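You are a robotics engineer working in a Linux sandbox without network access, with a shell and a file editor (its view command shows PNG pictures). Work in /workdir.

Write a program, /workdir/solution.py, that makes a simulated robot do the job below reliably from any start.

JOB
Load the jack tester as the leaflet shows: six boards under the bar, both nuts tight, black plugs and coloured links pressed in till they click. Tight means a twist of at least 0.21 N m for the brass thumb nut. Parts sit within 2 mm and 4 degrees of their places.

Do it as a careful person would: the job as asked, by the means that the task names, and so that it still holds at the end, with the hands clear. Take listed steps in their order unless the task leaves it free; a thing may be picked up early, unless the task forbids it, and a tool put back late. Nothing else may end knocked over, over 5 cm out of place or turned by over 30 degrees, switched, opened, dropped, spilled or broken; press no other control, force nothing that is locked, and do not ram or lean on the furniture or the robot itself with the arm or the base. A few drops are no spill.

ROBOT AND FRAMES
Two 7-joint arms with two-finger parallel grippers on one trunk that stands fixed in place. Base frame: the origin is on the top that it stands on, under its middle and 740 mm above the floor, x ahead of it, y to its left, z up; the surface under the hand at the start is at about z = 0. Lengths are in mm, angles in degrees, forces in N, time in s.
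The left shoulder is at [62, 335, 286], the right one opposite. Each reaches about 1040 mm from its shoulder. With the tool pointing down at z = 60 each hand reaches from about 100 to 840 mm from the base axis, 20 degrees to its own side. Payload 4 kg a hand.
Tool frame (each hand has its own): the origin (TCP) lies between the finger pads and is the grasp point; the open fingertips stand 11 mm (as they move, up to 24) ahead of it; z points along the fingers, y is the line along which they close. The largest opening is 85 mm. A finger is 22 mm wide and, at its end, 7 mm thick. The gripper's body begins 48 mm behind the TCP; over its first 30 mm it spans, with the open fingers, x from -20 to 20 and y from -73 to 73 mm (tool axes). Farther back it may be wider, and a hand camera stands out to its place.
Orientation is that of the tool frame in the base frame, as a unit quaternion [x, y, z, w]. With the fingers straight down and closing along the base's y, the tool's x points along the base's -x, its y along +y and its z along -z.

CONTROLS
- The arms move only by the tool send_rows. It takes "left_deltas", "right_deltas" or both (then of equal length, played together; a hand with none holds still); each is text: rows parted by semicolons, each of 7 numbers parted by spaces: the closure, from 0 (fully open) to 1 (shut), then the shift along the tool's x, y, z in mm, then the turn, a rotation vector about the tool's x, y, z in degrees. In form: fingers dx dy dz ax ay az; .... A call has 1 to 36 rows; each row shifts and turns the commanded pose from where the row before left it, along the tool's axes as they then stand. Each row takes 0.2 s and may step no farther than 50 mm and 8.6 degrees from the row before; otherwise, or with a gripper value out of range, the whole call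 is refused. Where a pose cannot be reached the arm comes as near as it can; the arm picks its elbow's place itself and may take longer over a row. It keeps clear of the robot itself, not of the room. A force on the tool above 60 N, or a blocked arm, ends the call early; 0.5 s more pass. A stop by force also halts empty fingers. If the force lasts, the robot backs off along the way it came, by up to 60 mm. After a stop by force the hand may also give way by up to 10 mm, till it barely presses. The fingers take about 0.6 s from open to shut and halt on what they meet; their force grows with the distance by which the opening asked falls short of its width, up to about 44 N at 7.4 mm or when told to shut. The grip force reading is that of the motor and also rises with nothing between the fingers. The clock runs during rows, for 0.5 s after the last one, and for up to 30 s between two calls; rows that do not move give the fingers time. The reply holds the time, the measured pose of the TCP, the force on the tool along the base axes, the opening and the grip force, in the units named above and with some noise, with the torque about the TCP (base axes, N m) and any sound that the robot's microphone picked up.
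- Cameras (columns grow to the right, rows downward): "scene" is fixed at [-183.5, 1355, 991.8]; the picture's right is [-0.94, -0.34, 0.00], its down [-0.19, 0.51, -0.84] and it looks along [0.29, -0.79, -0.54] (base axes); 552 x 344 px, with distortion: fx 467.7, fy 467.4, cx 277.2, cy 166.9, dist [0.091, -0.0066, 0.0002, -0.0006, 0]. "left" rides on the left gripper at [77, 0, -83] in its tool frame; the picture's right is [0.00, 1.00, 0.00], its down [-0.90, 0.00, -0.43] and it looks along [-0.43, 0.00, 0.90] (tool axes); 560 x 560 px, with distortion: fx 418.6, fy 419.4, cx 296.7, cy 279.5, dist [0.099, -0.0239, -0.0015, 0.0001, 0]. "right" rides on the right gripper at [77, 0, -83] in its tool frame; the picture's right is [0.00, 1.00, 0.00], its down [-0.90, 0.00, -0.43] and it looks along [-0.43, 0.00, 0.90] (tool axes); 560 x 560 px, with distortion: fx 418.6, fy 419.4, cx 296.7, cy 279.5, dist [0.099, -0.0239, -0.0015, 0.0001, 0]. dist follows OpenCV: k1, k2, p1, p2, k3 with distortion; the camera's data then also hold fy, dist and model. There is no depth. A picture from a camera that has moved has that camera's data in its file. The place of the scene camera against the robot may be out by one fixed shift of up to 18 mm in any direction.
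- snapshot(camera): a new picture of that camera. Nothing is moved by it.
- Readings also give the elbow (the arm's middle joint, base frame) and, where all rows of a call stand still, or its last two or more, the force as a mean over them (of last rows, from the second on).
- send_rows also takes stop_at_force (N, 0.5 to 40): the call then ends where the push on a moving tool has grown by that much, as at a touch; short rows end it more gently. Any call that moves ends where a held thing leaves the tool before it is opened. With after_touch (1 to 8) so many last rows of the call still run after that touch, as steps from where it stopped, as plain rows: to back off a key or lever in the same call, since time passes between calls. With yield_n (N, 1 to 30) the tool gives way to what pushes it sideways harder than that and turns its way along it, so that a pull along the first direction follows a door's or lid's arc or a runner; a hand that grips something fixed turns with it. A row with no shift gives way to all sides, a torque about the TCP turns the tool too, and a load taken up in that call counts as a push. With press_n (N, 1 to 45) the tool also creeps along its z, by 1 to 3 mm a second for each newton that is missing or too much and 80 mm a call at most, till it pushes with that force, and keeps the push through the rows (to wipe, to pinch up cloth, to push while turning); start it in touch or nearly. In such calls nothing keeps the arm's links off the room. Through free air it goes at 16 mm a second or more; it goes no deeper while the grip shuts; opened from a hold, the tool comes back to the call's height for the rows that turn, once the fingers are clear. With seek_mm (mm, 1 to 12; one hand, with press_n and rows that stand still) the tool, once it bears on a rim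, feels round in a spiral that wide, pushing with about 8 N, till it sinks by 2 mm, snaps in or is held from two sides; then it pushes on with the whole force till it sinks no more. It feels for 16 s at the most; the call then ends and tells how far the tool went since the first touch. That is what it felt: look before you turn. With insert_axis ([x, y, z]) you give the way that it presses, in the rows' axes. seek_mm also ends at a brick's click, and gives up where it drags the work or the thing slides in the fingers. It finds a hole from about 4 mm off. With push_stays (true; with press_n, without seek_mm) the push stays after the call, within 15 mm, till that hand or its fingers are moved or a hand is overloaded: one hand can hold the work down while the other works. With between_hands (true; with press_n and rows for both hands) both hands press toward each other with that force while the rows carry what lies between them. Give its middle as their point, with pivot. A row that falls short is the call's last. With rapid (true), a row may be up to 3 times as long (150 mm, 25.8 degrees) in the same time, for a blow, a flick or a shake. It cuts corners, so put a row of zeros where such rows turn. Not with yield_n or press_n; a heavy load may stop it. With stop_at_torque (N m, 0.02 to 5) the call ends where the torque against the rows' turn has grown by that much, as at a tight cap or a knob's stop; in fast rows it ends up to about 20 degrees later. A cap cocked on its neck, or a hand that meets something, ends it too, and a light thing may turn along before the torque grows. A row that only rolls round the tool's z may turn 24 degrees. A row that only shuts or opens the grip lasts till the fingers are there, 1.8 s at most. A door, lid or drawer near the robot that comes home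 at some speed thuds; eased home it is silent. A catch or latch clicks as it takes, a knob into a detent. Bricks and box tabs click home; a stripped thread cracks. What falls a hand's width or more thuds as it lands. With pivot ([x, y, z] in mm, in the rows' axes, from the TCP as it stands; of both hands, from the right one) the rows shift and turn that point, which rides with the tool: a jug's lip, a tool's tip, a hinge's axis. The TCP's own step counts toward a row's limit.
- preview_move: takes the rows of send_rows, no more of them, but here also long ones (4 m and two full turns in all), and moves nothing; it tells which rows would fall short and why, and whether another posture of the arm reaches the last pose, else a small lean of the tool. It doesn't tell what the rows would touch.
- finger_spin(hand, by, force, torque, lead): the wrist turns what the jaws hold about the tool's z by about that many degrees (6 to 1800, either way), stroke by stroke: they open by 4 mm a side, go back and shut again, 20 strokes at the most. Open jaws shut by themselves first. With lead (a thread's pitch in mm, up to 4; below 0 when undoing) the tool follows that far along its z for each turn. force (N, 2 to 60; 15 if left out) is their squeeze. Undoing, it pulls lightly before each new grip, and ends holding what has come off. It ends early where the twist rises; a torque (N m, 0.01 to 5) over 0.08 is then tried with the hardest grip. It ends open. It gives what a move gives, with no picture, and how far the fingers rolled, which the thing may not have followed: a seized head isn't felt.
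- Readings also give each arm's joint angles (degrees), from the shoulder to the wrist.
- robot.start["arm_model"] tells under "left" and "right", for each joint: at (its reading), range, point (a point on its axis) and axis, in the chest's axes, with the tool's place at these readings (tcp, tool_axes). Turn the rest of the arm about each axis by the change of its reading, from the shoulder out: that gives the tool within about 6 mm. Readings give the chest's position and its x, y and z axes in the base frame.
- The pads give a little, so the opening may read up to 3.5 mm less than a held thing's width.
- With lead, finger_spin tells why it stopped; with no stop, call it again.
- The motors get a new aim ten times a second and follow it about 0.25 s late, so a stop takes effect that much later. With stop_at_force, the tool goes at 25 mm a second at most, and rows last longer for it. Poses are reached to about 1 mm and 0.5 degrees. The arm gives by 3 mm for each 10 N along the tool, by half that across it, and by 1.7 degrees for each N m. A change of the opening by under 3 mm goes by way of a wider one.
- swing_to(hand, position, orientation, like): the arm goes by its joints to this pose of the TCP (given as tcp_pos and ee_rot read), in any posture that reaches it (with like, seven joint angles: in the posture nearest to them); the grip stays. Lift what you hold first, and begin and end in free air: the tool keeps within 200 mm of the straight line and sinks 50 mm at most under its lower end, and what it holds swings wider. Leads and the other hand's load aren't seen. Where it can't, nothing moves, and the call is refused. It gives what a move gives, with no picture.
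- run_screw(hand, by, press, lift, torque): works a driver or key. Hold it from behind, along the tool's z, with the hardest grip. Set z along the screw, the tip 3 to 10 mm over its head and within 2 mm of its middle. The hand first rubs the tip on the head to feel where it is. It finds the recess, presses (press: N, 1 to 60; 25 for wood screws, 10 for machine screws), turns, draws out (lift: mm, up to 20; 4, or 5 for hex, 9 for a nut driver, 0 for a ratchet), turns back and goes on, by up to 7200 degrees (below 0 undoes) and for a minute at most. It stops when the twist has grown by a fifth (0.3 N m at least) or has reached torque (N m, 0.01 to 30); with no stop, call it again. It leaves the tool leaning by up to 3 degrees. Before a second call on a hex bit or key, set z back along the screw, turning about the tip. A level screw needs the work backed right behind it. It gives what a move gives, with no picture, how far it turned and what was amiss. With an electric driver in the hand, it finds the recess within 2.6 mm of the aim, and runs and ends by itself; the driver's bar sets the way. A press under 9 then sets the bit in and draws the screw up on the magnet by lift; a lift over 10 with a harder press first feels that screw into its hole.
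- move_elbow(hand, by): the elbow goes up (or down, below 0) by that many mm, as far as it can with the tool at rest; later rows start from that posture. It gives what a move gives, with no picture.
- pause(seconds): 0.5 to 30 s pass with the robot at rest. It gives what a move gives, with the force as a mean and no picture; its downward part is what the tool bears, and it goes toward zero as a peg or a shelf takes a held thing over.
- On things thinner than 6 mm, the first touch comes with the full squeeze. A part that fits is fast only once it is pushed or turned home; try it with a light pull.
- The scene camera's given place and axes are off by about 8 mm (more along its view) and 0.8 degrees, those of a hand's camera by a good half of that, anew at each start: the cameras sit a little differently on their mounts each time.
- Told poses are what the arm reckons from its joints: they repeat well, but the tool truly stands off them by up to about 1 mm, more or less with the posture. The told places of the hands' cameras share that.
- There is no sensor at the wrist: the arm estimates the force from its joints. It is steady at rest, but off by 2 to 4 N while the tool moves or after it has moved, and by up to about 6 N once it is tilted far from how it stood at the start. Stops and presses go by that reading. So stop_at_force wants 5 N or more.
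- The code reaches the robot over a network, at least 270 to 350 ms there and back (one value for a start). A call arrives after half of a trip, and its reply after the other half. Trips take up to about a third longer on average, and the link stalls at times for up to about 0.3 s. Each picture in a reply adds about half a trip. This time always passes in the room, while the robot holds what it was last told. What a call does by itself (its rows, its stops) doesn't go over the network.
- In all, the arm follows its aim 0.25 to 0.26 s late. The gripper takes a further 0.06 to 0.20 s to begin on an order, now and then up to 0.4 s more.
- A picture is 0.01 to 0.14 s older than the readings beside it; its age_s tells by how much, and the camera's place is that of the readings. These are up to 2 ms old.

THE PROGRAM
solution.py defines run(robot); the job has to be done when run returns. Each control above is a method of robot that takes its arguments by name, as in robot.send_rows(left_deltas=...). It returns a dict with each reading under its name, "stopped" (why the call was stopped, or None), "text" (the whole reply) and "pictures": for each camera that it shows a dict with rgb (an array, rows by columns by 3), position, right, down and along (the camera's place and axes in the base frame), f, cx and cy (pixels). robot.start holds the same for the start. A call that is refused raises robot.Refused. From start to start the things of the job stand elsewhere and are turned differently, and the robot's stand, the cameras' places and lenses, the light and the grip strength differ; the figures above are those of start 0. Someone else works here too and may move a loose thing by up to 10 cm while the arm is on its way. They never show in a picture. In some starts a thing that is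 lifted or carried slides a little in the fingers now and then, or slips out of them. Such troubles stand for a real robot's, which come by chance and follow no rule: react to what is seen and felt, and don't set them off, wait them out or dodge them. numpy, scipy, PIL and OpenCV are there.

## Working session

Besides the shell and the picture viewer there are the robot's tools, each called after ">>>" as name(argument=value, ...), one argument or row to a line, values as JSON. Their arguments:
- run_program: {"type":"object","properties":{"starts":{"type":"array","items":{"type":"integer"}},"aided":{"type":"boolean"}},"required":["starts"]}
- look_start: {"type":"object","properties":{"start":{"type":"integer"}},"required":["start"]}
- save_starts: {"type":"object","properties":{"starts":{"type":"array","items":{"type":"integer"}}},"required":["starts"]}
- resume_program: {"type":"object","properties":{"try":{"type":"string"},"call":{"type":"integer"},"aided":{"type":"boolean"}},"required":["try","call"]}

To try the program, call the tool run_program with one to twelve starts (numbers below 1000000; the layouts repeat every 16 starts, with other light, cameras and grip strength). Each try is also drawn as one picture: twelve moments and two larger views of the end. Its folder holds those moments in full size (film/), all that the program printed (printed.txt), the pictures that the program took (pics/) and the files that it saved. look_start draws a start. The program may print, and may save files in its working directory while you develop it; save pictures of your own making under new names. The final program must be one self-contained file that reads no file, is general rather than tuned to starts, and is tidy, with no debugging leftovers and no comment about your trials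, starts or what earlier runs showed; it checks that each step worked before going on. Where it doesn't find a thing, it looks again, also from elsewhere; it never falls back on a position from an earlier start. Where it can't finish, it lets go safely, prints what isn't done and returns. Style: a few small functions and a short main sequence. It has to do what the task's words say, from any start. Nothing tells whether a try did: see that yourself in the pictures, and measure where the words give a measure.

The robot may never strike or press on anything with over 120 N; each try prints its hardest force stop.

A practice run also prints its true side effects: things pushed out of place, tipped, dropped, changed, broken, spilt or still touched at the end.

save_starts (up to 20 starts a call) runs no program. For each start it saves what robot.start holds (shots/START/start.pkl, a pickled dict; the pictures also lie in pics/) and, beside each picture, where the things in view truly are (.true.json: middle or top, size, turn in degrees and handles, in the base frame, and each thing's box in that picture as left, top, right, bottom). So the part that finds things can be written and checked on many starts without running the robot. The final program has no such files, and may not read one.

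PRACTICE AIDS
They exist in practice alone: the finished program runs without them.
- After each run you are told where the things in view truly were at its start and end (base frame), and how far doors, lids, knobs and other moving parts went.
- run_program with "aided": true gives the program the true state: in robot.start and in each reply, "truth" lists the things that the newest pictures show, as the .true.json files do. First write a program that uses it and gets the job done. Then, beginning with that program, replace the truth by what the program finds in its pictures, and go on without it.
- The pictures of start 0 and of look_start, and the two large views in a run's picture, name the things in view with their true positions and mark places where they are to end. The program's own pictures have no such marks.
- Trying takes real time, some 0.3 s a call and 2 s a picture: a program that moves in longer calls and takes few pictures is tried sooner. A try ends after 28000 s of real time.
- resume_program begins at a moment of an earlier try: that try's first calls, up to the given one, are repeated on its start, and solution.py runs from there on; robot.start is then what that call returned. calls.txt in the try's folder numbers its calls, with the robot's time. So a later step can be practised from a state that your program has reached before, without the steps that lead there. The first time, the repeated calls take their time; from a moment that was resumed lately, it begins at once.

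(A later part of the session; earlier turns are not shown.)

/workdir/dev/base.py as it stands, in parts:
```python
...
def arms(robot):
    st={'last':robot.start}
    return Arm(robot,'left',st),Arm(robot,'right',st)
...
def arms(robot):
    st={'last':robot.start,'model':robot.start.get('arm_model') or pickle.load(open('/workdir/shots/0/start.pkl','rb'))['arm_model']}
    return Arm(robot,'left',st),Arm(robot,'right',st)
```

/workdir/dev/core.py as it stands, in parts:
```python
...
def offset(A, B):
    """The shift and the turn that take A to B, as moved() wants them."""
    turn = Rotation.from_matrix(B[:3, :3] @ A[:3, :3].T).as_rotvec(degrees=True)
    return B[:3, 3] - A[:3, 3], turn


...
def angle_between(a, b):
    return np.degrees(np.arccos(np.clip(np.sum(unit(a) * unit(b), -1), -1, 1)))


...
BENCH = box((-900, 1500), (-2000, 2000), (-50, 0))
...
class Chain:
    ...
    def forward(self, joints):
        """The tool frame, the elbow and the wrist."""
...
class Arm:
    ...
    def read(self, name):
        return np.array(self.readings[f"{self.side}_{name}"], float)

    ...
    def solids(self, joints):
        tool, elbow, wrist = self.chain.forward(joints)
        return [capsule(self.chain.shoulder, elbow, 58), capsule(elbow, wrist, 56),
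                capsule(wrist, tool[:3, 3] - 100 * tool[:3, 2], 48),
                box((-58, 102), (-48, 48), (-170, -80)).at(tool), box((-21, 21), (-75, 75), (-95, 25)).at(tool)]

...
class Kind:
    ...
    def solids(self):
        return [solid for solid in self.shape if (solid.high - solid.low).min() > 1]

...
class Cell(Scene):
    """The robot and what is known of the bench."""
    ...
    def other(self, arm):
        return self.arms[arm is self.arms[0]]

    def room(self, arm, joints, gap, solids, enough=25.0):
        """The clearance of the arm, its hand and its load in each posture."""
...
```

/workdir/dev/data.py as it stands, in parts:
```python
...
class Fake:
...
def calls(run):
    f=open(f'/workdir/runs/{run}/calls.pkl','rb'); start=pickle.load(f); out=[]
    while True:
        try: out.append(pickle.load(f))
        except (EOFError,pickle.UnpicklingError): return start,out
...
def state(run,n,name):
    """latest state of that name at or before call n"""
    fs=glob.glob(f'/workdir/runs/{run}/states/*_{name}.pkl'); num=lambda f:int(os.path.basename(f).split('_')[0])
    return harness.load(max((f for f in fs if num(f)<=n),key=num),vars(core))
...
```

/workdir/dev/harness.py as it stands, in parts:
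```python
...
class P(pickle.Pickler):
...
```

```bash
cd /workdir/dev && cat src/80_handle* src/90_job* ; cat harness.py hooks.py x_log.py build.sh ed.py data.py
```

```text
# ---------------------------------------------------------------- handling parts

TWIST_ASKED, TWIST_ENOUGH = 0.29, 0.24  # N m; a nut counts as tight from 0.21 on


def back_off(arm):
    arm.glide(arm.tool @ frame(-HOVER * Z), step=15)
    arm.set_gap(OPEN)


def let_go(arm):
    arm.load = None
    arm.set_gap(min(arm.gap + 7, OPEN))
    back_off(arm)


def take_hold(cell, grip):
    """Close the fingers on a part, and check by the opening that they have it."""
    arm = grip.arm
    cell.tried_grips.append(grip.tool)
    arm.set_gap(grip.gap)
    cell.travel(arm, grip.joints)
    arm.line_up(grip.tool @ frame(-40 * Z))
    arm.shift(40 * grip.tool[:3, 2], step=4, stop_at_force=8)
    if arm.is_at(grip.tool, 3):
        arm.set_gap(0)
        if abs(arm.gap - grip.hold.width) < 2 + (grip.gap - grip.hold.width) / 5:
            return
        arm.set_gap(grip.gap)
    back_off(arm)
    raise Setback(f"the fingers did not get the {grip.part.kind.name}")


def ease_along(arm, way):
    """Push a jammed plug gently sideways till it has reached a hole of the tray, then take the push off."""
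    for _ in range(12):
        before = arm.tool
        arm.press(way, 22, 25)
        if offset(before, arm.tool)[0] @ way < 0.4:
            break
    arm.press(way, 1, 15)


def pull_up(arm, height):
    """Lift the held part, or let go of it if it does not come."""
    name = arm.load.part.kind.name
    if arm.shift(15 * Z, step=3, settle=0, stop_at_force=25)["stopped"]:
        let_go(arm)
        raise Setback(f"the {name} does not come free")
    arm.shift((height - 15) * Z, step=12)


def hover(cell, arm, ways):
    """Carry the held part over the first of these placings that the arm can get to; returns the pose there."""
    for _, pose, joints in islice(ways, 6):
        with suppress(NoWay):
            cell.travel(arm, joints)
            return pose
    raise NoWay(f"there is no way to put the {arm.load.part.kind.name} down")


def lay_down(cell, arm, seat):
    """Put the held part on the bare bench, turned so that it is easy to take from there."""
    part = arm.load.part
    pose = hover(cell, arm, layings(cell, arm.load, seat))
    arm.glide(pose @ inv(arm.load.in_hand), step=4, stop_at_force=6)
    let_go(arm)
    part.pose = pose


def height_over(arm, goal):
    return arm.load.part.pose[2, 3] - goal[2, 3]


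def lower(arm, goal):
    """Lower the held part till it bears on something; returns how far short of its goal that is."""
    arm.shift(-(height_over(arm, goal) + 2) * Z, step=1.5, settle=2, stop_at_force=6)
    return height_over(arm, goal)


def wiggle(arm):
    """Move the held part round in small circles while bearing down on it lightly."""
    angles, swing = np.arange(0, 720, 45), 20 / np.ptp(arm.load.part.kind.points[:, 0]) + 0.5
    shifts = 1.5 * turned(Z, angles)[:, :3, 0] - np.outer(1 + angles / 180, Z)
    arm.glide(*moved(arm.tool, shifts, np.outer(swing * np.sin(np.radians(1.5 * angles)), Z)), moved(arm.tool, -5 * Z), settle=2)


def set_in(arm, goal):
    """Let a board down into its pocket, or the bar over the studs and jacks."""
    height = np.inf
    while height - lower(arm, goal) > 2:
        height = height_over(arm, goal)
        if height > 0.6:
            wiggle(arm)
        if height_over(arm, goal) < 1.5:
            return True
        arm.shift(6 * Z, step=3)
    return False


def click_in(arm, goal):
    """Press a plug into its socket till it snaps in."""
    arm.sounds = []
    if lower(arm, goal) < 18:
        arm.press(-Z, 24, 2, seek_mm=3)
    return "snap" in arm.sounds


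def screw_on(arm, goal):
    if not 4 < lower(arm, goal) < 11:
        return False
    tighten(arm, moved(arm.tool, -height_over(arm, goal) * Z))
    return True


def tighten(arm, tool):
    """Spin a nut down its stud till the twist is high enough. The tool frame is where it holds the tight nut."""
    arm.load = None
    for _ in range(9):
        verdict = arm.call("finger_spin", hand=arm.side, by=600, force=20, torque=TWIST_ASKED, lead=THREAD_PITCH)["stopped"] or ""
        arm.fingers = closure(arm.gap)
        if "torque asked" in verdict or any(float(twist) >= TWIST_ENOUGH for twist in re.findall(r"([\d.]+) N m", verdict)):
            return
        if arm.gap < 20:
            break
        arm.line_up(frame(tool[:3, 3]) @ upright(-arm.tool[:3, 2]) @ frame(-arm.tool[:3, 3]) @ arm.tool)
    raise Setback("the nut did not come tight")


def put_in(cell, arm, seat):
    """Carry the held part to its seat and make it fast there."""
    grip, solids = arm.load, cell.obstacles(arm.load.part)
    fasten = {BOARD: set_in, BAR: set_in, NUT: screw_on}.get(seat.kind, click_in)
    for _ in range(3):
        goal = hover(cell, arm, seatings(replace(grip, joints=arm.joints), seat, solids))
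        planned = goal @ inv(grip.in_hand)
        measure_load(cell, arm, watch_load(cell, arm))
        if norm(offset(planned, goal @ inv(grip.in_hand))) > 8:
            continue
        if seat.kind is NUT:
            cell.park(cell.other(arm))
        arm.line_up(moved(goal, seat.height * Z) @ inv(grip.in_hand))
        if fasten(arm, goal):
            grip.part.pose = goal
            return let_go(arm)
        pull_up(arm, seat.height + 15)
    raise Setback(f"the {seat.kind.name} did not go in")


def is_seated(cell, seat, part, views):
    """Whether the pictures show a part in its seat."""
    cover, views = cell.cover(part), [cell.anchored(view) for view in views]
    found = judged(part.kind, fit(part.kind.shape, part.pose, views, cover, (2, 2, 2, 3, 3, 5)), views, cover)
    return found.score > 0.4 and (seat.misfit(found.pose) < (1.5, 1.9, 4)).all()


def confirm(cell, seat, part, views):
    """Check that a part is in its seat, from other sides too if these pictures leave doubt."""
    seat.part, part.seated, closer = None, False, []
    for slant in (35, 50, None):
        if is_seated(cell, seat, part, closer[-2:] or views):
            seat.part, part.seated = part, True
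            return
        for _ in range(2 if slant else 0):
            closer.append(cell.look(part.middle + 10 * Z, 280 if part.kind is BAR else 190, slant, apart=closer))
    raise Setback(f"the {seat.kind.name} is not seen in its place")
# ---------------------------------------------------------------- the job

def choose(cell, seat):
    """The loose part that is easiest to take to a seat. One that lies on the tester is in the way and goes first."""
    def effort(part):
        grip, direct = plan_grip(cell, part, seat)
        tries = sum(norm(tool[:3, 3] - part.middle) < 40 for tool in cell.tried_grips)
        on_tester = cell.is_over(CASE, part.middle)
        return (grip.cost if grip else 20) + 8 * (not direct) + 30 * max(0, 0.7 - part.score) + 4 * tries - 15 * on_tester

    parts = cell.loose(seat.kind)
    return min(parts, key=effort) if len(parts) > 1 else parts[0]


def take(cell, part, seat):
    """Pick a part up, or else a neighbour that is in the way. Returns the arm, and whether it can go on to the seat."""
    neighbours = [other for other in cell.loose() if other is not part and norm(other.middle - part.middle) < 70]
    for taken, spare in product([part] + neighbours, (1.2, 0.2)):
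        grip, direct = plan_grip(cell, taken, seat, 4, spare)
        if grip:
            take_hold(cell, grip)
            way = cell.way_out(taken)
            if way.any():
                ease_along(grip.arm, way)
            grip.arm.load = grip
            pull_up(grip.arm, 55)
            return grip.arm, direct
    cell.tried_grips.append(part.pose)
    raise Setback(f"there is no room to grip the {part.kind.name}")


def retighten(cell, nut, seat):
    """Take hold of a nut that is already on its stud, and turn it till it is tight."""
    nut.pose = seat.poses[0]
    grip, direct = plan_grip(cell, nut, seat)
    if not direct:
        raise Setback("there is no room to turn the nut")
    take_hold(cell, grip)
    cell.park(cell.other(grip.arm))
    tighten(grip.arm, grip.tool)
    let_go(grip.arm)


def fill(cell, seats):
    """Bring one part to the first of these seats, by way of the bench where it needs another grip."""
    seat, part = seats[0], choose(cell, seats[0])
    for _ in range(4):
        part = inspect(cell, part)
        under = min(seats, key=lambda seat: seat.misfit(part.pose)[0])
        if part.kind is NUT and (under.misfit(part.pose) < (3, 9, 8)).all():
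            retighten(cell, part, under)
            return confirm(cell, under, part, cell.snap_both())
        if (under.misfit(part.pose) < (1.2, 1.2, 2.5)).all():
            return confirm(cell, under, part, part.views)
        arm, direct = take(cell, part, seat)
        if direct:
            put_in(cell, arm, seat)
            return confirm(cell, seat, part, cell.snap_both())
        lay_down(cell, arm, seat)


def empty_hands(cell, seat):
    """Put down whatever is held, and open the fingers."""
    for arm in cell.arms:
        with suppress(Setback):
            if arm.load:
                lay_down(cell, arm, seat)
        with suppress(Setback):
            if arm.load:
                arm.shift(-arm.tool[2, 3] * Z, step=5, stop_at_force=6)
        if arm.fingers:
            let_go(arm)


def audit(cell, seats):
    """Look the tester over, and check that these parts are still in their seats."""
    views = []
    for y in (-70, 70, 0):
        views.append(cell.look(carry(cell.tester, np.array([(0, y, 55)]))[0], 300, 35, apart=views))
    for seat in seats:
        confirm(cell, seat, seat.part, views)


def do_step(cell, seats):
    """Fill the seats of one step of the leaflet, trying again after setbacks."""
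    hunts = {seat.kind: hunting_grounds(cell, seat.kind) for seat in seats}
    for _ in range(3 * len(seats) + 10):
        empty = [seat for seat in seats if not seat.part]
        if empty:
            hunt(cell, empty[0].kind, hunts[empty[0].kind])
        try:
            if not empty:
                return audit(cell, seats)
            fill(cell, [seat for seat in empty if seat.kind is empty[0].kind])
        except Setback as setback:
            print(f"Trying again: {setback}.")
            empty_hands(cell, (empty or seats)[0])
    raise Setback("there were too many setbacks")


def run(robot):
    cell, steps = Cell(robot), []
    try:
        survey(cell, learn_station(cell))
        steps = leaflet_steps(cell.tester)
        for seats in steps:
            do_step(cell, seats)
        print("The tester is loaded.")
    except Setback as setback:
        missing = [seat.kind.name for seats in steps for seat in seats if not seat.part]
        print(f"Not done, because {setback}:", ", ".join(missing) if steps else "everything")
    for arm in cell.arms:
        with suppress(Setback):
            cell.park(arm)
"""dev only: trace, state snapshots (states/N_name.pkl), resume"""
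import pickle,time,builtins,os,io,sys,glob,traceback
import numpy as np, cv2
class P(pickle.Pickler):
    def persistent_id(s,o):
        n=type(o).__name__
        if n=='Kind': return ('kind',o.name)
        if n=='Hold': return ('hold',)+next((k.name,i) for k in s.G['KINDS'] for i,h in enumerate(s.G['holds_of'](k)) if h is o)
        if n=='Logged': return ('robot',)
        if isinstance(o,type) and s.G.get(o.__name__) is o and o.__name__!='Rotation': return ('class',o.__name__)
        if isinstance(o,np.ndarray) and o.ndim==3 and o.dtype==np.uint8: return ('rgb',s.files[id(o)])
class U(pickle.Unpickler):
    def persistent_load(s,p):
        K={k.name:k for k in s.G['KINDS']}
        if p[0]=='kind': return K[p[1]]
        if p[0]=='hold': return s.G['holds_of'](K[p[1]])[p[2]]
        if p[0]=='robot': return s.robot
        if p[0]=='class': return s.G[p[1]]
        return p[1]
FILES={}
def lazy(G):
    V=G['View']
    def get(v):
        r=v.__dict__['rgb']
        if isinstance(r,str):
            v.file=f=r; r=v.__dict__['rgb']=cv2.GaussianBlur(np.load(f),(0,0),0.6); FILES[id(r)]=f
        return r
    V.rgb=property(get,lambda v,x:v.__dict__.__setitem__('rgb',x))
def load(f,G,robot=None):
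    lazy(G); u=U(open(f,'rb')); u.G=G; u.robot=robot; return u.load()
class Logged:
    def __init__(s,robot):
        s._r=robot; s.start=robot.start; s.Refused=robot.Refused; s._f=open('trace.txt','w'); s._n=0; s._t=time.time(); s._p=open('calls.pkl','wb'); s.last=None; s.truth=None
        if 'arm_model' not in s.start: s.start=dict(s.start,arm_model=pickle.load(open('/workdir/shots/0/start.pkl','rb'))['arm_model'])
        pickle.dump({k:v for k,v in s.start.items() if k!='pictures'},s._p)
    def note(s,*a): print('      #',*a,file=s._f,flush=True)
    def __getattr__(s,name):
        if name.startswith('__'): raise AttributeError(name)
        def f(**k):
            if os.path.exists('/workdir/STOP') or time.time()-s._t>LIMIT: raise KeyboardInterrupt
            s._n+=1; t=time.time()
            try: r=getattr(s._r,name)(**k)
            except s.Refused as e:
                s._n-=1; print(name,'REFUSED',e,file=s._f,flush=True); pickle.dump((name,k,str(e)),s._p); raise
            side=k.get('hand') or k.get('camera') or ('left' if 'left_deltas' in k else 'right')
            o={a:b for a,b in k.items() if a not in('hand','camera','left_deltas','right_deltas','like','position','orientation')}
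            line=f"{s._n} [{t-s._t:.0f}+{time.time()-t:.1f}] {name[:5]} {side[0]}"
            if name=='send_rows': line+=f" n={k[side+'_deltas'].count(';')+1}"
            if 'time' in r:
                ex=[l for l in r['text'].split('\n') if not l.startswith(('time','left_','right_','chest','truth')) and 'joints allow' not in l]
                line+=f" {o or ''} t={r['time']} p={r[side+'_tcp_pos']} F={r[side+'_force']} gap={r[side+'_finger_gap']}/{r[side+'_grasp_force']} q={[round(v) for v in r[side+'_joint angles']]} {' | '.join(ex)}"
            print(line.replace(', ',','),file=s._f,flush=True)
            if name=='snapshot':
                s.last=os.path.abspath(f'raw/{s._n}.npy'); np.save(s.last,r['pictures'][side]['rgb']); s.truth=r.get('truth')
            pickle.dump((name,k,{a:b for a,b in r.items() if a!='pictures'}),s._p); s._p.flush()
            return r
        return f
LIMIT=float(open('/workdir/dev/limit').read())
def main(G,run,robot):
    cv2.setNumThreads(1)
    r=Logged(robot); os.makedirs('raw',exist_ok=True); os.makedirs('states',exist_ok=True)
    def pr(*a):
        r.note('PRINT',*a)
        if not G.get('QUIET',True) or str(a[0]).startswith(('Not','The')): builtins.print(*a)
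    G['print']=pr; G['note']=r.note; np.set_printoptions(precision=1,suppress=True,linewidth=200)
    init=G['View'].__init__
    def vinit(v,*a): init(v,*a); FILES[id(v.rgb)]=r.last; v.truth=r.truth; v.n=r._n
    G['View'].__init__=vinit
    vec=lambda T:np.concatenate(G['offset'](np.eye(4),T)); off=lambda A,B:np.concatenate(G['offset'](A,B))
    def save(name,*o):
        p=P(open(f'states/{r._n}_{name}.pkl','wb')); p.G=G; p.files=FILES; p.dump(o)
    def desc(cell,p): return f"{p.kind.name}{(p.pose-cell.tester)[:3,3].round().astype(int).tolist()}t{G['angle_between'](p.pose[:3,2],G['Z']):.0f}s{p.score:.2f}".replace(' ','')
    def wrap(owner,name,before=None,after=None,keep=True):
        d=G if owner is None else None
        f=G.get(name) if d else getattr(G[owner],name,None)
        if f is None: return
        def g(*a,**k):
            if keep: save(name,*a)
            b=before(*a) if before else None
            if isinstance(b,str): r.note(name,b)
            res=f(*a,**k)
            if after: r.note(name,'->',after(res,b,*a))
            return res
        if d: G[name]=g
        else: setattr(G[owner],name,g)
    exec(open('/workdir/dev/hooks.py').read(),dict(G,G=G,wrap=wrap,desc=desc,vec=vec,off=off,r=r))
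    c=time.process_time()
    try: run(r)
    except KeyboardInterrupt: builtins.print('CUT OFF by the harness')
    except Exception: r.note(traceback.format_exc()); raise
    builtins.print('real %.0f s, cpu %.0f s'%(time.time()-r._t,time.process_time()-c))
wrap(None,'fill',lambda cell,seats:f"=== {seats[0].kind.name} y={(seats[0].poses[0]-cell.tester)[1,3]:.0f}")
wrap(None,'survey',None,lambda res,b,cell,*a:' '.join(desc(cell,p) for p in cell.loose()))
wrap('Scene','find_parts')
wrap('Scene','review',lambda cell,*a:list(cell.parts),lambda res,b,cell,*a:' '.join(['-'+desc(cell,p) for p in b if not any(q.kind is p.kind and norm(q.middle-p.middle)<6 for q in cell.parts)]+['+'+desc(cell,p) for p in cell.parts if not any(q.kind is p.kind and norm(q.middle-p.middle)<6 for q in b)]))
wrap(None,'take',lambda cell,part,seat:desc(cell,part))
wrap(None,'take_hold',lambda cell,g:f"{g.arm.side} w{g.hold.width} gap{g.gap:.0f} cost{g.cost:.1f} tilt{angle_between(g.tool[:3,2],-Z):.0f} skew{vec(g.askew)[[3,5]]} at{g.tool[:3,3]}",keep=False)
wrap(None,'lay_down',lambda cell,arm,seat:'')
wrap(None,'put_in')
wrap(None,'do_step')
wrap(None,'audit',lambda *a:'')
wrap(None,'measure_load',lambda cell,arm,views:arm.load.in_hand,lambda res,b,cell,arm,views:f"{arm.load.part.kind.name} lean{angle_between(arm.tool[:3,2],-Z):.0f} nv{len(views)} s{res.score:.2f} {off(b,inv(arm.tool)@res.pose)}")
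wrap(None,'lower',None,lambda res,b,arm,goal:f"{off(goal,arm.load.part.pose)}",keep=False)
for _n in ('set_in','click_in'): wrap(None,_n,None,lambda res,b,arm,goal:f"{res} {off(goal,arm.load.part.pose)}",keep=False)
wrap('Seat','misfit',None,None,keep=False)
wrap(None,'is_seated',None,lambda res,*a:res)
import pickle as _pk, time as _tm, sys as _sys
_sys.path.insert(0, '/workdir/dev')
import harness as _h
_run = run
def run(robot): _h.main(globals(), _run, robot)
#!/bin/bash
# build.sh [extra ...]: core.py = the sources; solution.py = the sources + extras
cd /workdir; python3 - "$@" <<'P'
import glob,sys
s='\n\n\n'.join(open(f).read().strip('\n') for f in sorted(glob.glob('dev/src/*.py')))+'\n'
open('dev/core.py','w').write(s)
for f in sys.argv[1:]: s+='\n\n'+open(f).read()
compile(s,'solution.py','exec'); open('solution.py','w').write(s)
P
import glob
def sub(n,a,b,count=1):
    p=glob.glob(f'/workdir/dev/src/{n}*.py')[0]; s=open(p).read()
    assert a in s,(n,a); assert count!=1 or s.count(a)==1,(n,a,s.count(a))
    open(p,'w').write(s.replace(a,b))
def cut(n,a,b,new):
    """replace from a up to (not including) b; b=None: to the end"""
    p=glob.glob(f'/workdir/dev/src/{n}*.py')[0]; s=open(p).read()
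    i=s.index(a); j=len(s) if b is None else s.index(b,i+1)
    open(p,'w').write(s[:i]+new+s[j:])
import pickle,glob,time,sys
from core import *
import core
np.set_printoptions(precision=2,suppress=True,linewidth=200)
OFF={2:(0,100),15:(0,100),4:(0,-100),8:(0,-100),9:(0,-100),11:(0,300),13:(0,400),14:(0,500),12:(-50,-150)}
class Fake:
    Refused=RuntimeError
    def __init__(s,start): s.start=start
def tester0(s): return frame(np.r_[np.add((315,-5),OFF.get(s%16,(0,0))),0])
def load(s):
    f=sorted(glob.glob(f'/workdir/runs/*_start{s}/log.pkl'))[-1]
    d=pickle.load(open(f,'rb')); cell=Cell(Fake(d['start'])); cell.views=[]; arms={a.side:a for a in cell.arms}
    for l in d['log']:
        a=arms[l['side']]; o=cell.other(a)
        v=View(l['picture'],l['tool'],a,l['gap'],o.solids(l['other'])); v.tag=l['tag']; v.truth=l['truth']; cell.views.append(v)
    return cell
STARTS=[0,2,3,7,9,10,11,12,13,14,15]
def draw(view,items,k=2,crop=None,text=None,out=None):
    """items: (solids,pose,bgr)"""
    im=cv2.resize(view.rgb[:,:,::-1],None,fx=k,fy=k,interpolation=cv2.INTER_CUBIC)
    for solids,pose,col in items:
        p,n,c=outline(solids,carry(inv(pose),view.eye[None])[0],2.5/view.scale(pose[:3,3])*2/k*1.5)
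        for u in (view.project(carry(pose,p))+.5)*k-.5:
            if abs(u).max()<1e4: cv2.circle(im,(int(u[0]*16),int(u[1]*16)),8,col,-1,cv2.LINE_AA,4)
    if crop is not None:
        c,r=crop; u=(view.project(np.array([c],float))[0]+.5)*k; r=int(r*view.scale(np.array(c))*k)
        im=cv2.getRectSubPix(im,(2*r,2*r),tuple(map(float,u.round()+.5)))
    if out: im=cv2.resize(im,(out,out),interpolation=cv2.INTER_AREA)
    if text: cv2.putText(im,text,(3,12),0,0.42,(0,255,255),1,cv2.LINE_AA)
    return im
def show(ims,cols,name='a'):
    h=max(i.shape[0] for i in ims); w=max(i.shape[1] for i in ims)
    ims=[cv2.copyMakeBorder(i,0,h-i.shape[0],0,w-i.shape[1],0) for i in ims]
    while len(ims)%cols: ims.append(ims[0]*0)
    cv2.imwrite(f'/workdir/view/{name}.jpg',np.vstack([np.hstack(ims[i:i+cols]) for i in range(0,len(ims),cols)]),[1,93])
def vec(T): return np.concatenate(offset(np.eye(4),T))

def loadcal(s):
    cell=load(s); T=cell.tester=tester0(s)
    try: CAL=pickle.load(open('/workdir/dev/cal2.pkl','rb'))
    except FileNotFoundError: CAL={}
    for a in cell.arms:
        if (s,a.side) not in CAL:
            c=T@inv(calibrate(a,[v for v in cell.views if v.tag=='cal' and v.arm is a],T)); CAL[s,a.side]=a.mount,c,a.gains
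            pickle.dump(CAL,open('/workdir/dev/cal2.pkl','wb'))
        a.mount,a.correction,a.gains=CAL[s,a.side]
    cell.fixtures=placed(fixture_shapes(),T); cell.standing+=placed(neighbour_shapes(),T)
    return cell
NAMES={'jack board':'board','clamp bar':'bar','brass thumb nut':'nut','black test plug':'plug','red link plug':'red link','yellow link plug':'yellow link','blue link plug':'blue link'}
def truths(views):
    seen=[]
    for v in views:
        for t in v.truth or []:
            if t['name'] in NAMES and not any(norm(np.subtract(t['centre'],s['centre']))<5 for s in seen): seen.append(t)
    return seen
def centre(p): return carry(p.pose,np.array([[0,0,9.5 if p.kind.name=='board' else 0]]))[0]
def match(p,T):
    c=[t for t in T if NAMES[t['name']]==p.kind.name]
    if not c: return None,99
    t=min(c,key=lambda t:norm(centre(p)-t['centre'])); return t,norm(centre(p)-t['centre'])
def tilt(p): return angle_between(p.pose[:3,2],Z)
def calls(run):
    f=open(f'/workdir/runs/{run}/calls.pkl','rb'); start=pickle.load(f); out=[]
    while True:
        try: out.append(pickle.load(f))
        except (EOFError,pickle.UnpicklingError): return start,out
def told(r,side): return frame(r[side+'_tcp_pos'],Rotation.from_quat(r[side+'_ee_rot']).as_rotvec(degrees=True))
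import harness,os,re
def state(run,n,name):
    """latest state of that name at or before call n"""
    fs=glob.glob(f'/workdir/runs/{run}/states/*_{name}.pkl'); num=lambda f:int(os.path.basename(f).split('_')[0])
    return harness.load(max((f for f in fs if num(f)<=n),key=num),vars(core))
def states(batch,name):
    for f in sorted(glob.glob(f'/workdir/runs/{batch}*/states/*_{name}.pkl'),key=lambda f:[int(x) for x in re.findall(r'\d+',f)]):
        b,s,n=re.findall(r'\d+',f)[:3]
        if os.path.basename(f)==f'{n}_{name}.pkl': yield f'{s}:{n}',harness.load(f,vars(core))
def raw(run,n,size=None):
    while not os.path.exists(f'/workdir/runs/{run}/raw/{n}.npy'): n-=1
    im=np.load(f'/workdir/runs/{run}/raw/{n}.npy')[:,:,::-1].copy()
    if size: im=cv2.resize(im,(size,size),interpolation=cv2.INTER_AREA)
    cv2.putText(im,f'{run[9:]}:{n}',(3,14),0,0.5,(0,255,255),1); return im
import json
def shots(run,count=99):
    """a fresh cell and the first views of a run"""
    start,cs=calls(run); cell=Cell(Fake(start)); arms={a.side:a for a in cell.arms}; out=[]
    metas=[f for f in sorted(glob.glob(f'/workdir/runs/{run}/pics/*.json'),key=lambda f:int(os.path.basename(f).split('_')[0])) if not os.path.basename(f).startswith('000') and 'true' not in f]; n=0
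    for name,k,r in cs:
        if isinstance(r,str): continue
        n+=1
        if name!='snapshot': cell.arms[0].readings.update(r); continue
        if len(out)>=min(count,len(metas)): break
        p=json.load(open(metas[len(out)])); p['rgb']=np.load(f'/workdir/runs/{run}/raw/{n}.npy'); a=arms[k['camera']]
        v=View(p,a.told,a,a.gap,cell.other(a).silhouette()); v.n=n; v.truth=r.get("truth"); v.meta=p; v.last=a.told; out.append(v)
    return cell,out
def recal(cell,views):
    for a in cell.arms:
        vs=sorted([v for v in views if v.arm is a],key=lambda v:v.n)[:3]; a.correction=np.eye(4); a.mount=CAMERA
        a.correction=cell.tester@inv(calibrate(a,vs,cell.tester))
```

```bash
cd /workdir/dev && cat > t_a.py <<'E'
from data import *
import collections
rows=[]
for run in sorted(os.listdir('/workdir/runs')):
    if not os.path.exists(f'/workdir/runs/{run}/calls.pkl') or run<'008': continue
    try: start,cs=calls(run)
    except Exception as e: continue
    if 'arm_model' not in start: continue
    cell=Cell(Fake(start)); arms={a.side:a for a in cell.arms}; n=0
    for name,k,r in cs:
        if name=='swing_to':
            a=arms[k['hand']]; q0=a.joints; q1=np.array(k['like'])
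            path=np.linspace(q0,q1,40); T=a.chain.forward(path)[0]; P=T[:,:3,3]
            d=P[-1]-P[0]; t=np.clip((P-P[0])@d/max(d@d,1e-6),0,1); dev=norm(P-P[0]-t[:,None]*d,axis=1).max()
            dev2=norm(P-P[0]-np.linspace(0,1,40)[:,None]*d,axis=1).max()
            sink=min(P[0,2],P[-1,2])-P[:,2].min()
            o=cell.other(a)
            self_=cell.room(a,path,a.gap,o.solids(o.joints),200).min(); body=cell.room(a,path,a.gap,cell.robot_body,200).min()
            rows.append((isinstance(r,str),run,n,a.side,dev,dev2,sink,self_,body,q0,q1,P[0],P[-1],r if isinstance(r,str) else ''))
        if not isinstance(r,str):
            n+=1
            if name!='snapshot': cell.arms[0].readings.update(r)
ok=np.array([r[4:9] for r in rows if not r[0]])
print(len(ok),'ok: max dev,dev2,sink',ok[:,:3].max(0),'min other, body',ok[:,3:].min(0)); print(np.percentile(ok,[1,5,50,95,99],axis=0))
for r in rows:
    if r[0]: print(r[1],r[2],r[3],np.array(r[4:9]).round(),r[9].round(),r[10].round(),r[11].round(),r[12].round(),r[13][:40])
E
python3 t_a.py
```

```text
1015 ok: max dev,dev2,sink [193.61 194.89  79.5 ] min other, body [  3.19 -21.19]
[[  0.81   1.03   0.    22.29   9.  ]
 [  3.16   3.57   0.    39.49  26.23]
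 [ 25.94  27.49   0.   200.    38.45]
 [100.4  103.64  17.52 200.    49.96]
 [153.85 156.87  34.34 200.    52.16]]
010_start10 134 right [197. 198.   0.  20. -16.] [ -64.  -35. -145.  100.   13.   67.   58.] [96. 31.  0. 98. 28. 74. 39.] [161.  29. 186.] [157.  41. 187.] it found no way there; nothing moved
010_start11 270 right [178. 178.   0.  54.   4.] [ -48.  -33. -123.  115.    0.   25.  124.] [ 96.  22.   0. 116.  53.  39.  72.] [172. 123. 181.] [171. 124. 183.] it found no way there; nothing moved
010_start4 55 left [245. 245.   0.  13. -22.] [ -69.  -38. -151.   91.   15.   71.   58.] [96. 35.  0. 92. 29. 77. 41.] [165. -71. 189.] [164. -72. 187.] it found no way there; nothing moved
010_start7 56 right [161. 163.   0.  63. -22.] [ -44.  -30. -123.   92.   -0.   68.   96.] [101.  21.   0.  93.  25.  73.  69.] [100.  96. 268.] [100.  97. 265.] it found no way there; nothing moved
010_start8 1460 right [89. 90.  0. 55. 36.] [ -37.  -29. -108.  122.    8.   40.   99.] [ 93.  14.   0. 123.  44.  54.  57.] [213. -15. 208.] [215. -16. 207.] it found no way there; nothing moved
014_start4 489 right [73. 76.  0. 92. 40.] [-23.  30.   2. 131.  12.  48.  10.] [  1.  40. -25.  88. -30.  95. 133.] [ 194. -447.   84.] [316. -56. 286.] it found no way there; nothing moved
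014_start4 489 right [ 62.  66.   0. 105.  47.] [-23.  30.   2. 131.  12.  48.  10.] [ -6.  33. -25. 100. -38.  85. 133.] [ 194. -447.   84.] [313. -60. 286.] it found no way there; nothing moved
014_start4 489 right [ 51.  55.   0. 114.  51.] [-23.  30.   2. 131.  12.  48.  10.] [-13.  27. -25. 112. -46.  76. 134.] [ 194. -447.   84.] [308. -63. 286.] it found no way there; nothing moved
014_start4 580 right [ 44.  47.   0. 200.  41.] [-33.  44.  -0.  96. -31.  59. -42.] [-13.  48. -25. 103. -24.  77. 145.] [ 494. -442.   83.] [ 314. -138.  161.] it found no way there; nothing moved
014_start4 580 right [ 39.  40.   0. 200.  44.] [-33.  44.  -0.  96. -31.  59. -42.] [-21.  45. -25. 113. -32.  67. 148.] [ 494. -442.   83.] [ 310. -142.  161.] it found no way there; nothing moved
014_start4 580 right [ 53.  58.   0. 200.  39.] [-33.  44.  -0.  96. -31.  59. -42.] [ -5.  46. -25.  91. -20.  93. 143.] [ 494. -442.   83.] [ 317. -134.  216.] it found no way there; nothing moved
014_start4 580 right [ 37.  38.   8. 200.  37.] [-33.  44.  -0.  96. -31.  59. -42.] [-52.  55. -50. 118. -16.  54. 129.] [ 494. -442.   83.] [ 327. -202.  151.] it found no way there; nothing moved
014_start4 619 right [ 93. 105.  33. 200.  47.] [ 33.  30.   3. 133. -89. -41.  24.] [-13.  16.   0. 127. -43.  68. -35.] [ 489. -314.  131.] [ 302. -184.  219.] it found no way there; nothing moved
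014_start4 619 right [114. 117.  58. 200.  45.] [ 33.  30.   3. 133. -89. -41.  24.] [ -7.  28.   0. 122. -38.  66. -26.] [ 489. -314.  131.] [ 307. -182.  164.] it found no way there; nothing moved
014_start4 620 right [ 32.  44.   0. 200.  51.] [  42.   21.    2.  132. -107.  -46.   37.] [ 21.  27.   1. 123. -69.  13.   6.] [ 450. -282.  180.] [ 491. -105.  119.] it found no way there; nothing moved
014_start4 620 right [ 39.  53.   0. 200.  52.] [  42.   21.    2.  132. -107.  -46.   37.] [ 24.  28.   1. 119. -66.  16.   8.] [ 450. -282.  180.] [491. -61. 123.] it found no way there; nothing moved
014_start4 620 right [ 47.  63.   0. 200.  52.] [  42.   21.    2.  132. -107.  -46.   37.] [ 27.  30.   1. 115. -63.  19.   9.] [ 450. -282.  180.] [484. -20. 125.] it found no way there; nothing moved
014_start4 620 right [ 55.  72.   0. 200.  52.] [  42.   21.    2.  132. -107.  -46.   37.] [ 30.  31.   1. 113. -60.  21.  12.] [ 450. -282.  180.] [471.  15. 126.] it found no way there; nothing moved
014_start4 852 left [37. 37.  0. 29. 23.] [ 88.  47. -25.  81.  44.  96.  26.] [  83.   -3.    0.  112.   53.   61. -113.] [136. -98. 184.] [318.  -4. 401.] it found no way there; nothing moved
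```

```bash
cd /workdir/dev && cat tr.sh nt.sh pr.sh; ./tr.sh 014_start4 482 495 260; ./tr.sh 014_start4 574 584 260;  ./tr.sh 014_start4 610 626 260
```

```text
#!/bin/bash
# tr.sh run from to : compact trace between call numbers
awk -v a=$2 -v b=$3 '$1 ~ /^[0-9]+$/ {n=$1} n>=a && n<=b' /workdir/runs/$1/trace.txt | sed -E 's/ \[[0-9]+\+[0-9.]+\]//; s/ q=\[[^]]*\]//; s/send_ //; s/ t=[0-9.]+//; s/\{.stop_at_force.: ([0-9.]+)\}/SF\1/; s/stopped in row ([0-9]+) \([a-z]+ hand\)/STOP\1/; s/; the commanded pose is now the measured one//' | sed -E "s/: the force on the tool changed by as much as was asked; the commanded pose now lies on the row.s line,as far along as the tool got//" | cut -c1-${4:-260}
#!/bin/bash
# nt.sh run from to [pattern]: notes only
awk -v a=$2 -v b=$3 '$1 ~ /^[0-9]+$/ {n=$1; next} n>=a && n<=b && !/review -> *$/ && !/fill ===/ {$1=""; print n $0}' /workdir/runs/$1/trace.txt | grep -E "${4:-.}" | tr -s ' ' | cut -c1-${5:-150}
#!/bin/bash
# pr.sh NNN : setbacks per run with call numbers
for d in $(ls -d /workdir/runs/$1_start* | sort -V); do echo -n "${d##*start}: "; awk '$1 ~ /^[0-9]+$/ {n=$1} /# PRINT/ && !/Not done/ {sub(/.*PRINT /,""); gsub(/the |Trying again: /,""); if(!($0 in c)) o[++k]=$0; c[$0]++; if(c[$0]<=4) l[$0]=l[$0] " " n} END {for(i=1;i<=k;i++) printf "%s x%d (%s ); ", substr(o[i],1,44), c[o[i]], l[o[i]]; print ""}' $d/trace.txt; done
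482 snaps r
      # review -> 
      # take plug[-138,-340,6]t90s0.76
      # take_hold right w13 gap23 cost3.2 tilt30 skew[0. 0.] at[ 193.9 -446.3   27.8]
483 r n=1  p=[182.9,-513.3,108.2] F=[2.1,-1.8,4.1] gap=22.4/0.1 
484 swing r  p=[228.6,-449.0,88.5] F=[-0.3,-2.9,4.3] gap=22.4/0.0 
485 r n=5  p=[213.5,-448.0,63.0] F=[1.6,-1.1,3.7] gap=22.4/0.0 
486 r n=12 SF8 p=[193.6,-447.1,28.0] F=[1.5,-1.2,4.0] gap=22.4/0.1 
487 r n=1  p=[193.8,-447.1,28.2] F=[1.9,-0.9,4.1] gap=12.9/23.9 
488 r n=6 SF25 p=[194.3,-447.2,43.4] F=[0.6,-1.8,0.6] gap=12.9/23.6 
489 r n=5  p=[194.0,-446.7,83.4] F=[1.3,-2.7,1.2] gap=12.9/23.5 
swing_to REFUSED it found no way there; nothing moved
swing_to REFUSED it found no way there; nothing moved
swing_to REFUSED it found no way there; nothing moved
490 l n=4  p=[354.0,95.0,181.1] F=[-0.7,-2.0,-1.7] gap=85.3/0.0 
491 swing l  p=[108.5,600.9,294.7] F=[-1.9,-1.3,0.0] gap=85.3/0.1 
492 swing r  p=[358.8,-316.9,111.4] F=[1.7,-0.2,1.0] gap=12.9/23.7 
493 swing r  p=[297.1,-24.0,160.6] F=[-0.5,2.3,0.2] gap=12.9/23.4 
494 r n=4  p=[296.3,-23.4,117.2] F=[-2.7,2.9,0.4] gap=12.9/23.5 
495 snaps r
      # measure_load -> plug lean60 nv1 s0.34 [-1.  -0.2 -0.6 -0.   1.1 -0. ]
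574 r n=3  p=[492.6,-461.7,63.0] F=[1.4,-3.1,3.9] gap=22.4/0.1 
575 r n=3  p=[492.0,-461.0,62.6] F=[2.1,-2.7,2.7] gap=22.4/0.1 
576 r n=3  p=[492.0,-461.0,62.7] F=[2.1,-2.8,2.5] gap=22.4/0.1 
577 r n=11 SF8 p=[492.6,-441.3,28.5] F=[2.5,-1.0,4.5] gap=22.4/0.0 
578 r n=1  p=[492.7,-441.5,28.7] F=[2.2,-0.5,4.8] gap=12.2/24.1 
579 r n=6 SF25 p=[492.9,-441.9,43.9] F=[1.8,-0.7,4.0] gap=12.2/23.7 
580 r n=5  p=[493.2,-441.8,83.7] F=[1.2,-2.1,2.5] gap=12.2/23.5 
swing_to REFUSED it found no way there; nothing moved
swing_to REFUSED it found no way there; nothing moved
swing_to REFUSED it found no way there; nothing moved
swing_to REFUSED it found no way there; nothing moved
581 r n=4  p=[493.6,-441.9,128.7] F=[2.1,-2.3,0.6] gap=12.2/23.3 
582 swing r  p=[317.4,-117.1,216.1] F=[2.0,-1.9,1.4] gap=12.2/23.8 
583 r n=6  p=[316.3,-117.5,116.0] F=[3.7,-1.9,2.3] gap=12.2/23.6 
584 snaps r
610 swing r  p=[490.0,-314.2,75.6] F=[-2.6,2.4,-0.8] gap=16.3/0.1 
611 r n=5  p=[506.1,-328.6,54.8] F=[-2.4,2.7,0.5] gap=16.3/0.1 
612 r n=3  p=[506.9,-328.0,54.6] F=[-2.9,1.9,0.9] gap=16.3/0.0 
613 r n=3  p=[506.3,-327.5,55.0] F=[-2.3,1.2,-0.8] gap=16.3/0.0 
614 r n=3  p=[506.1,-327.9,55.0] F=[-2.1,1.5,-0.7] gap=16.3/0.1 
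615 r n=12 SF8 p=[527.9,-345.6,27.5] F=[-1.0,3.4,1.0] gap=16.3/0.1 
616 r n=1  p=[527.8,-345.4,27.5] F=[-1.1,3.0,1.0] gap=12.9/23.9 
617 r n=6 SF25 p=[527.9,-345.7,42.5] F=[-0.8,3.9,-0.7] gap=12.9/23.5 
618 r n=5  p=[527.6,-345.8,82.5] F=[-1.4,3.6,1.3] gap=12.9/23.9 
619 swing r  p=[489.2,-314.2,131.7] F=[-0.4,1.5,-0.8] gap=12.9/24.1 
swing_to REFUSED it found no way there; nothing moved
swing_to REFUSED it found no way there; nothing moved
620 swing r  p=[450.4,-281.5,180.5] F=[-1.2,2.8,-0.1] gap=12.9/23.9 
swing_to REFUSED it found no way there; nothing moved
swing_to REFUSED it found no way there; nothing moved
swing_to REFUSED it found no way there; nothing moved
swing_to REFUSED it found no way there; nothing moved
      # PRINT Trying again: there is no way to put the plug down.
      # lay_down 
621 swing r  p=[517.9,-395.1,70.9] F=[-0.9,2.6,1.2] gap=12.9/23.4 
622 r n=13 SF6 p=[518.2,-395.3,27.4] F=[-1.7,2.6,0.1] gap=12.9/23.6 
623 r n=1  p=[518.1,-395.4,27.4] F=[-2.1,2.3,0.3] gap=19.7/0.0 
624 r n=6  p=[475.2,-370.6,76.6] F=[-1.1,1.9,-0.4] gap=19.7/0.1 
625 r n=1  p=[475.0,-370.4,76.3] F=[-1.2,1.5,-0.7] gap=85.3/0.1 
      # fill === plug y=-60
626 swing r  p=[474.1,-370.8,246.2] F=[-1.2,2.7,-0.7] gap=85.3/0.1 
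```

```bash
cd /workdir/dev && cat > t_a.py <<'E'
from data import *
rows=[]
for run in ['014_start4']:
    start,cs=calls(run)
    cell=state(run,400,'do_step')[0]; arms={a.side:a for a in cell.arms}; n=0
    cell.arms[0].readings.update(start)
    for a in cell.arms: a.load=None
    for name,k,r in cs:
        if name=='swing_to':
            a=arms[k['hand']]; q0=a.joints; q1=np.array(k['like'])
            path=np.linspace(q0,q1,40); T=a.chain.forward(path)[0]; P=T[:,:3,3]
            o=cell.other(a)
            c=[cell.room(a,path,a.gap,s,200).min() for s in (o.solids(o.joints),cell.robot_body,cell.leaflets,cell.fixtures,[BENCH])]
            turn=norm(offset(T[0],T[-1])[1]); tot=sum(norm(offset(x,y)[1]) for x,y in zip(T,T[1:]))
            rows.append((isinstance(r,str),n,a.side,a.gap,c,turn,tot,q0,q1, r[a.side+'_joint angles'] if not isinstance(r,str) else q0, angle_between(T[:,:3,2],-Z)))
        if not isinstance(r,str):
            n+=1
            if name!='snapshot': cell.arms[0].readings.update(r)
for r in rows:
    if r[0] or (r[3]<35 and (r[5]>100 or min(r[4])<25)): print('REF' if r[0] else 'ok ',r[1],r[2][0],round(r[3]),np.array(r[4]).round().astype(int),round(r[5]),round(r[6]),(r[8]-r[7]).round().astype(int),round(abs(r[8]-r[9]).max()),r[10][[0,-1]].round(),r[10].max().round())
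E
python3 t_a.py
```

```text
ok  119 r 11 [200  51 200  34  67] 156 204 [ -20   -7    4   -3   -2   10 -179] 2 [0. 0.] 0.0
ok  142 r 20 [ 61  36 200 102  93] 103 104 [ -9 -31   1  -1 -31  44 -65] 4 [21.  3.] 21.0
ok  143 r 20 [ 29  17 200  79  81] 3 3 [ -4  45  -4 -27   0 -15   0] 0 [3. 0.] 3.0
ok  149 r 11 [ 33  16 200  38  67] 113 113 [-42 -28   0  39   0 -11 -70] 2 [0. 0.] 0.0
ok  215 r 11 [200  45 114  32  68] 111 112 [-25 -29  -1  38 -12  -7 143] 2 [10.  0.] 10.0
ok  267 l 22 [200  44  66  38  72] 117 117 [21 10  0 -7 42  8 62] 2 [21. 22.] 22.0
ok  352 r 28 [200  45  53  25  60] 61 61 [ 65   1   0 -11   1  10  -5] 1 [0. 0.] 0.0
ok  407 l 28 [ 30  14 200  43  61] 14 14 [-11 -19   0  26   0  -7  -2] 1 [0. 0.] 0.0
ok  457 r 23 [200  36 185  49  71] 150 150 [ 43  37  -4  12 -30 -16 125] 0 [ 0. 37.] 37.0
REF 489 r 13 [ 92  40 129  36  57] 163 164 [ 24   9 -27 -43 -42  47 123] 123 [30. 60.] 60.0
REF 489 r 13 [105  47 170  36  57] 153 154 [ 16   3 -27 -31 -49  37 123] 123 [30. 60.] 60.0
REF 489 r 13 [114  51 191  36  57] 143 144 [  9  -4 -27 -18 -58  28 125] 125 [30. 60.] 60.0
ok  519 l 23 [155   1 134  33  62] 51 51 [ 59  13   1   5  17 -15 -33] 3 [29. 30.] 31.0
ok  525 l 13 [123  12 200  30  57] 0 11 [  0 -24   0 -23 -28  35  42] 1 [30. 30.] 35.0
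REF 580 r 12 [200  41  24  42  57] 141 225 [ 19   5 -25   7   7  18 187] 187 [30. 60.] 60.0
REF 580 r 12 [200  44  29  39  57] 151 213 [ 11   1 -25  18  -1   8 189] 189 [30. 60.] 60.0
REF 580 r 12 [200  39  22  54  57] 132 237 [ 28   2 -25  -4  11  34 185] 185 [30. 60.] 60.0
REF 580 r 12 [200  37  29  26  46] 162 202 [-19  11 -50  22  16  -5 171] 171 [30. 60.] 60.0
ok  581 r 12 [200  39  21  77 102] 106 276 [ 51  16 -26 -23  29  50 201] 3 [30. 60.] 60.0
ok  618 r 13 [200  48  17  63  58] 0 1 [  8 -10   0   2 -17  -1  12] 0 [45. 45.] 46.0
REF 619 r 13 [200  47  46  51  68] 96 102 [-46 -14  -3  -5  46 109 -59] 109 [45. 45.] 45.0
REF 619 r 13 [200  45  36  26  44] 92 99 [-40  -2  -3 -11  51 107 -50] 107 [45. 45.] 45.0
REF 620 r 13 [200  51  46  81  91] 51 53 [-21   6  -1 -10  38  60 -31] 60 [45. 28.] 45.0
REF 620 r 13 [200  52  42  77  94] 54 57 [-18   7  -1 -14  41  63 -30] 63 [45. 30.] 45.0
REF 620 r 13 [200  52  42  80  97] 57 61 [-15   9  -1 -17  44  66 -28] 66 [45. 30.] 45.0
REF 620 r 13 [200  52  45  71  97] 62 65 [-12  10  -1 -20  47  68 -25] 68 [45. 31.] 45.0
ok  649 r 23 [200  47  26  60  62] 125 125 [ -5  -1  -3  23  74 -18  52] 0 [21. 30.] 33.0
ok  713 l 22 [ 84  20 200 193 200] 98 99 [-13 -14   6  10 -26  59 -54] 0 [21. 41.] 41.0
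ok  714 l 22 [ 59  20 200  54  62] 11 11 [  0  68   0 -66   0 -13   2] 1 [41. 30.] 41.0
ok  721 l 12 [ 32  24 200  57  58] 43 43 [  0 -43   0   0   0   0   0] 1 [30. 16.] 30.0
REF 852 l 33 [ 29  23 200 123 159] 171 173 [  -5  -50   25   31    9  -35 -139] 139 [45. 49.] 49.0
ok  863 l 23 [144  22 200  60  88] 90 90 [ -4   4   0  -4  -5   2 -81] 1 [5. 2.] 5.0
ok  931 r 33 [200  42  24  44  80] 104 277 [ 53  19 -24 -36  53  32 186] 1 [45. 45.] 48.0
ok  975 l 33 [ 42  13 187  48  76] 32 33 [-31 -22   1   9   6  28  57] 2 [15. 15.] 15.0
ok  1023 l 33 [ 98  24 200  52  46] 120 120 [ -5   2   0   1   0  -2 124] 2 [0. 0.] 0.0
ok  1064 r 33 [69 18 95 32 57] 120 131 [-48   1   2 -32 -31  25 145] 4 [45. 45.] 45.0
ok  1207 r 33 [127  19 124  28  47] 114 122 [  52   -3   11   40   22  -31 -139] 0 [39. 40.] 40.0
ok  1228 r 33 [106  19  94  33  57] 120 131 [-47   4   2 -40 -31  31 146] 5 [45. 45.] 45.0
```

```bash
cd /workdir/dev && cat > t_a.py <<'E'
from data import *
rows=[]
for run in sorted(os.listdir('/workdir/runs')):
    if not os.path.exists(f'/workdir/runs/{run}/calls.pkl') or run<'005': continue
    try: start,cs=calls(run)
    except Exception as e: continue
    if 'arm_model' not in start: continue
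    cell=Cell(Fake(start)); arms={a.side:a for a in cell.arms}; n=0
    for name,k,r in cs:
        if name=='swing_to':
            a=arms[k['hand']]; q0=a.joints; q1=np.array(k['like'])
            T=a.chain.forward(np.linspace(q0,q1,20))[0]
            ref=isinstance(r,str); q2=q1 if ref else np.array(r[a.side+'_joint angles'])
            flip=q0[5]*q1[5]<0; turn=norm(offset(T[0],T[-1])[1])
            if ref or flip or abs(q2-q1).max()>15 or (turn>130 and a.read('grasp_force')>8):
                print('REF' if ref else 'ok ',run,n,a.side[0],'held' if a.read('grasp_force')>8 else '    ','flip' if flip else '    ',round(turn),q0.round().astype(int),q1.round().astype(int),round(abs(q2-q1).max()))
        if not isinstance(r,str):
            n+=1
            if name!='snapshot': cell.arms[0].readings.update(r)
E
python3 t_a.py | tr -s ' ' | head -80
```

```text
REF 010_start10 134 r 1 [ -64 -35 -145 100 13 67 58] [96 31 0 98 28 74 39] 0
REF 010_start11 270 r 0 [ -48 -33 -123 115 0 25 124] [ 96 22 0 116 53 39 72] 0
ok 010_start12 779 l held 56 [ 69 46 -2 83 18 54 -137] [ 88 38 0 96 6 45 -92] 29
ok 010_start14 1357 l flip 0 [ 64 33 67 127 122 -32 -90] [ 17 21 0 126 22 18 12] 2
REF 010_start4 55 l 0 [ -69 -38 -151 91 15 71 58] [96 35 0 92 29 77 41] 0
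ok 010_start5 1031 r 1 [ 44 1 -55 132 49 46 76] [100 -1 0 133 48 46 77] 79
ok 010_start5 1040 r 0 [ 21 2 -78 131 50 47 76] [100 -1 0 133 48 46 77] 68
ok 010_start5 1052 r 0 [ 31 0 -66 131 47 45 79] [100 -1 0 132 47 47 77] 83
ok 010_start5 1060 r 0 [ 14 0 -83 131 48 45 79] [100 -1 0 133 48 46 77] 88
REF 010_start7 56 r 0 [ -44 -30 -123 92 0 68 96] [101 21 0 93 25 73 69] 0
REF 010_start8 1460 r 0 [ -37 -29 -108 122 8 40 99] [ 93 14 0 123 44 54 57] 0
ok 011_start3 149 l 76 [ 55 3 4 126 29 69 102] [-16 0 -2 119 15 70 101] 37
ok 011_start4 61 l 36 [-77 -3 3 112 0 71 57] [-36 -1 1 123 -23 61 -3] 19
ok 011_start4 163 l 28 [ -3 1 -8 134 -47 52 -63] [-41 -1 -4 123 -23 61 -63] 18
ok 014_start12 173 l held 165 [ 55 19 -1 133 1 28 33] [ 69 33 0 68 0 79 -145] 2
ok 014_start4 119 r held 156 [ 66 25 -4 123 2 32 73] [ 46 18 0 120 0 42 -106] 2
ok 014_start4 187 l 72 [-21 -1 -1 117 16 64 143] [ 43 0 3 122 32 56 144] 33
ok 014_start4 200 l 74 [ 87 2 -13 127 48 49 145] [ 31 0 -9 122 32 56 145] 22
ok 014_start4 201 l 71 [ 53 0 13 122 32 56 146] [-24 -1 -4 117 16 64 145] 20
REF 014_start4 489 r held 163 [-23 30 2 131 12 48 10] [ 1 40 -25 88 -30 95 133] 0
REF 014_start4 489 r held 153 [-23 30 2 131 12 48 10] [ -6 33 -25 100 -38 85 133] 0
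REF 014_start4 489 r held 143 [-23 30 2 131 12 48 10] [-13 27 -25 112 -46 76 134] 0
REF 014_start4 580 r held 141 [-33 44 0 96 -31 59 -42] [-13 48 -25 103 -24 77 145] 0
REF 014_start4 580 r held 151 [-33 44 0 96 -31 59 -42] [-21 45 -25 113 -32 67 148] 0
REF 014_start4 580 r held 132 [-33 44 0 96 -31 59 -42] [ -5 46 -25 91 -20 93 143] 0
REF 014_start4 580 r held 162 [-33 44 0 96 -31 59 -42] [-52 55 -50 118 -16 54 129] 0
ok 014_start4 608 r flip 63 [-37 35 -1 120 -67 42 87] [ 31 -3 0 134 -77 -43 9] 2
REF 014_start4 619 r held flip 96 [ 33 30 3 133 -89 -41 24] [-13 16 0 127 -43 68 -35] 0
REF 014_start4 619 r held flip 92 [ 33 30 3 133 -89 -41 24] [ -7 28 0 122 -38 66 -26] 0
REF 014_start4 620 r held flip 51 [ 42 21 2 132 -107 -46 37] [ 21 27 1 123 -69 13 6] 0
REF 014_start4 620 r held flip 54 [ 42 21 2 132 -107 -46 37] [ 24 28 1 119 -66 16 8] 0
REF 014_start4 620 r held flip 57 [ 42 21 2 132 -107 -46 37] [ 27 30 1 115 -63 19 9] 0
REF 014_start4 620 r held flip 62 [ 42 21 2 132 -107 -46 37] [ 30 31 1 113 -60 21 12] 0
ok 014_start4 626 r flip 46 [-27 8 -48 134 -97 -39 62] [-25 27 0 116 -36 30 6] 0
REF 014_start4 852 l held 171 [ 88 47 -25 81 44 96 26] [ 83 -3 0 112 53 61 -113] 0
```

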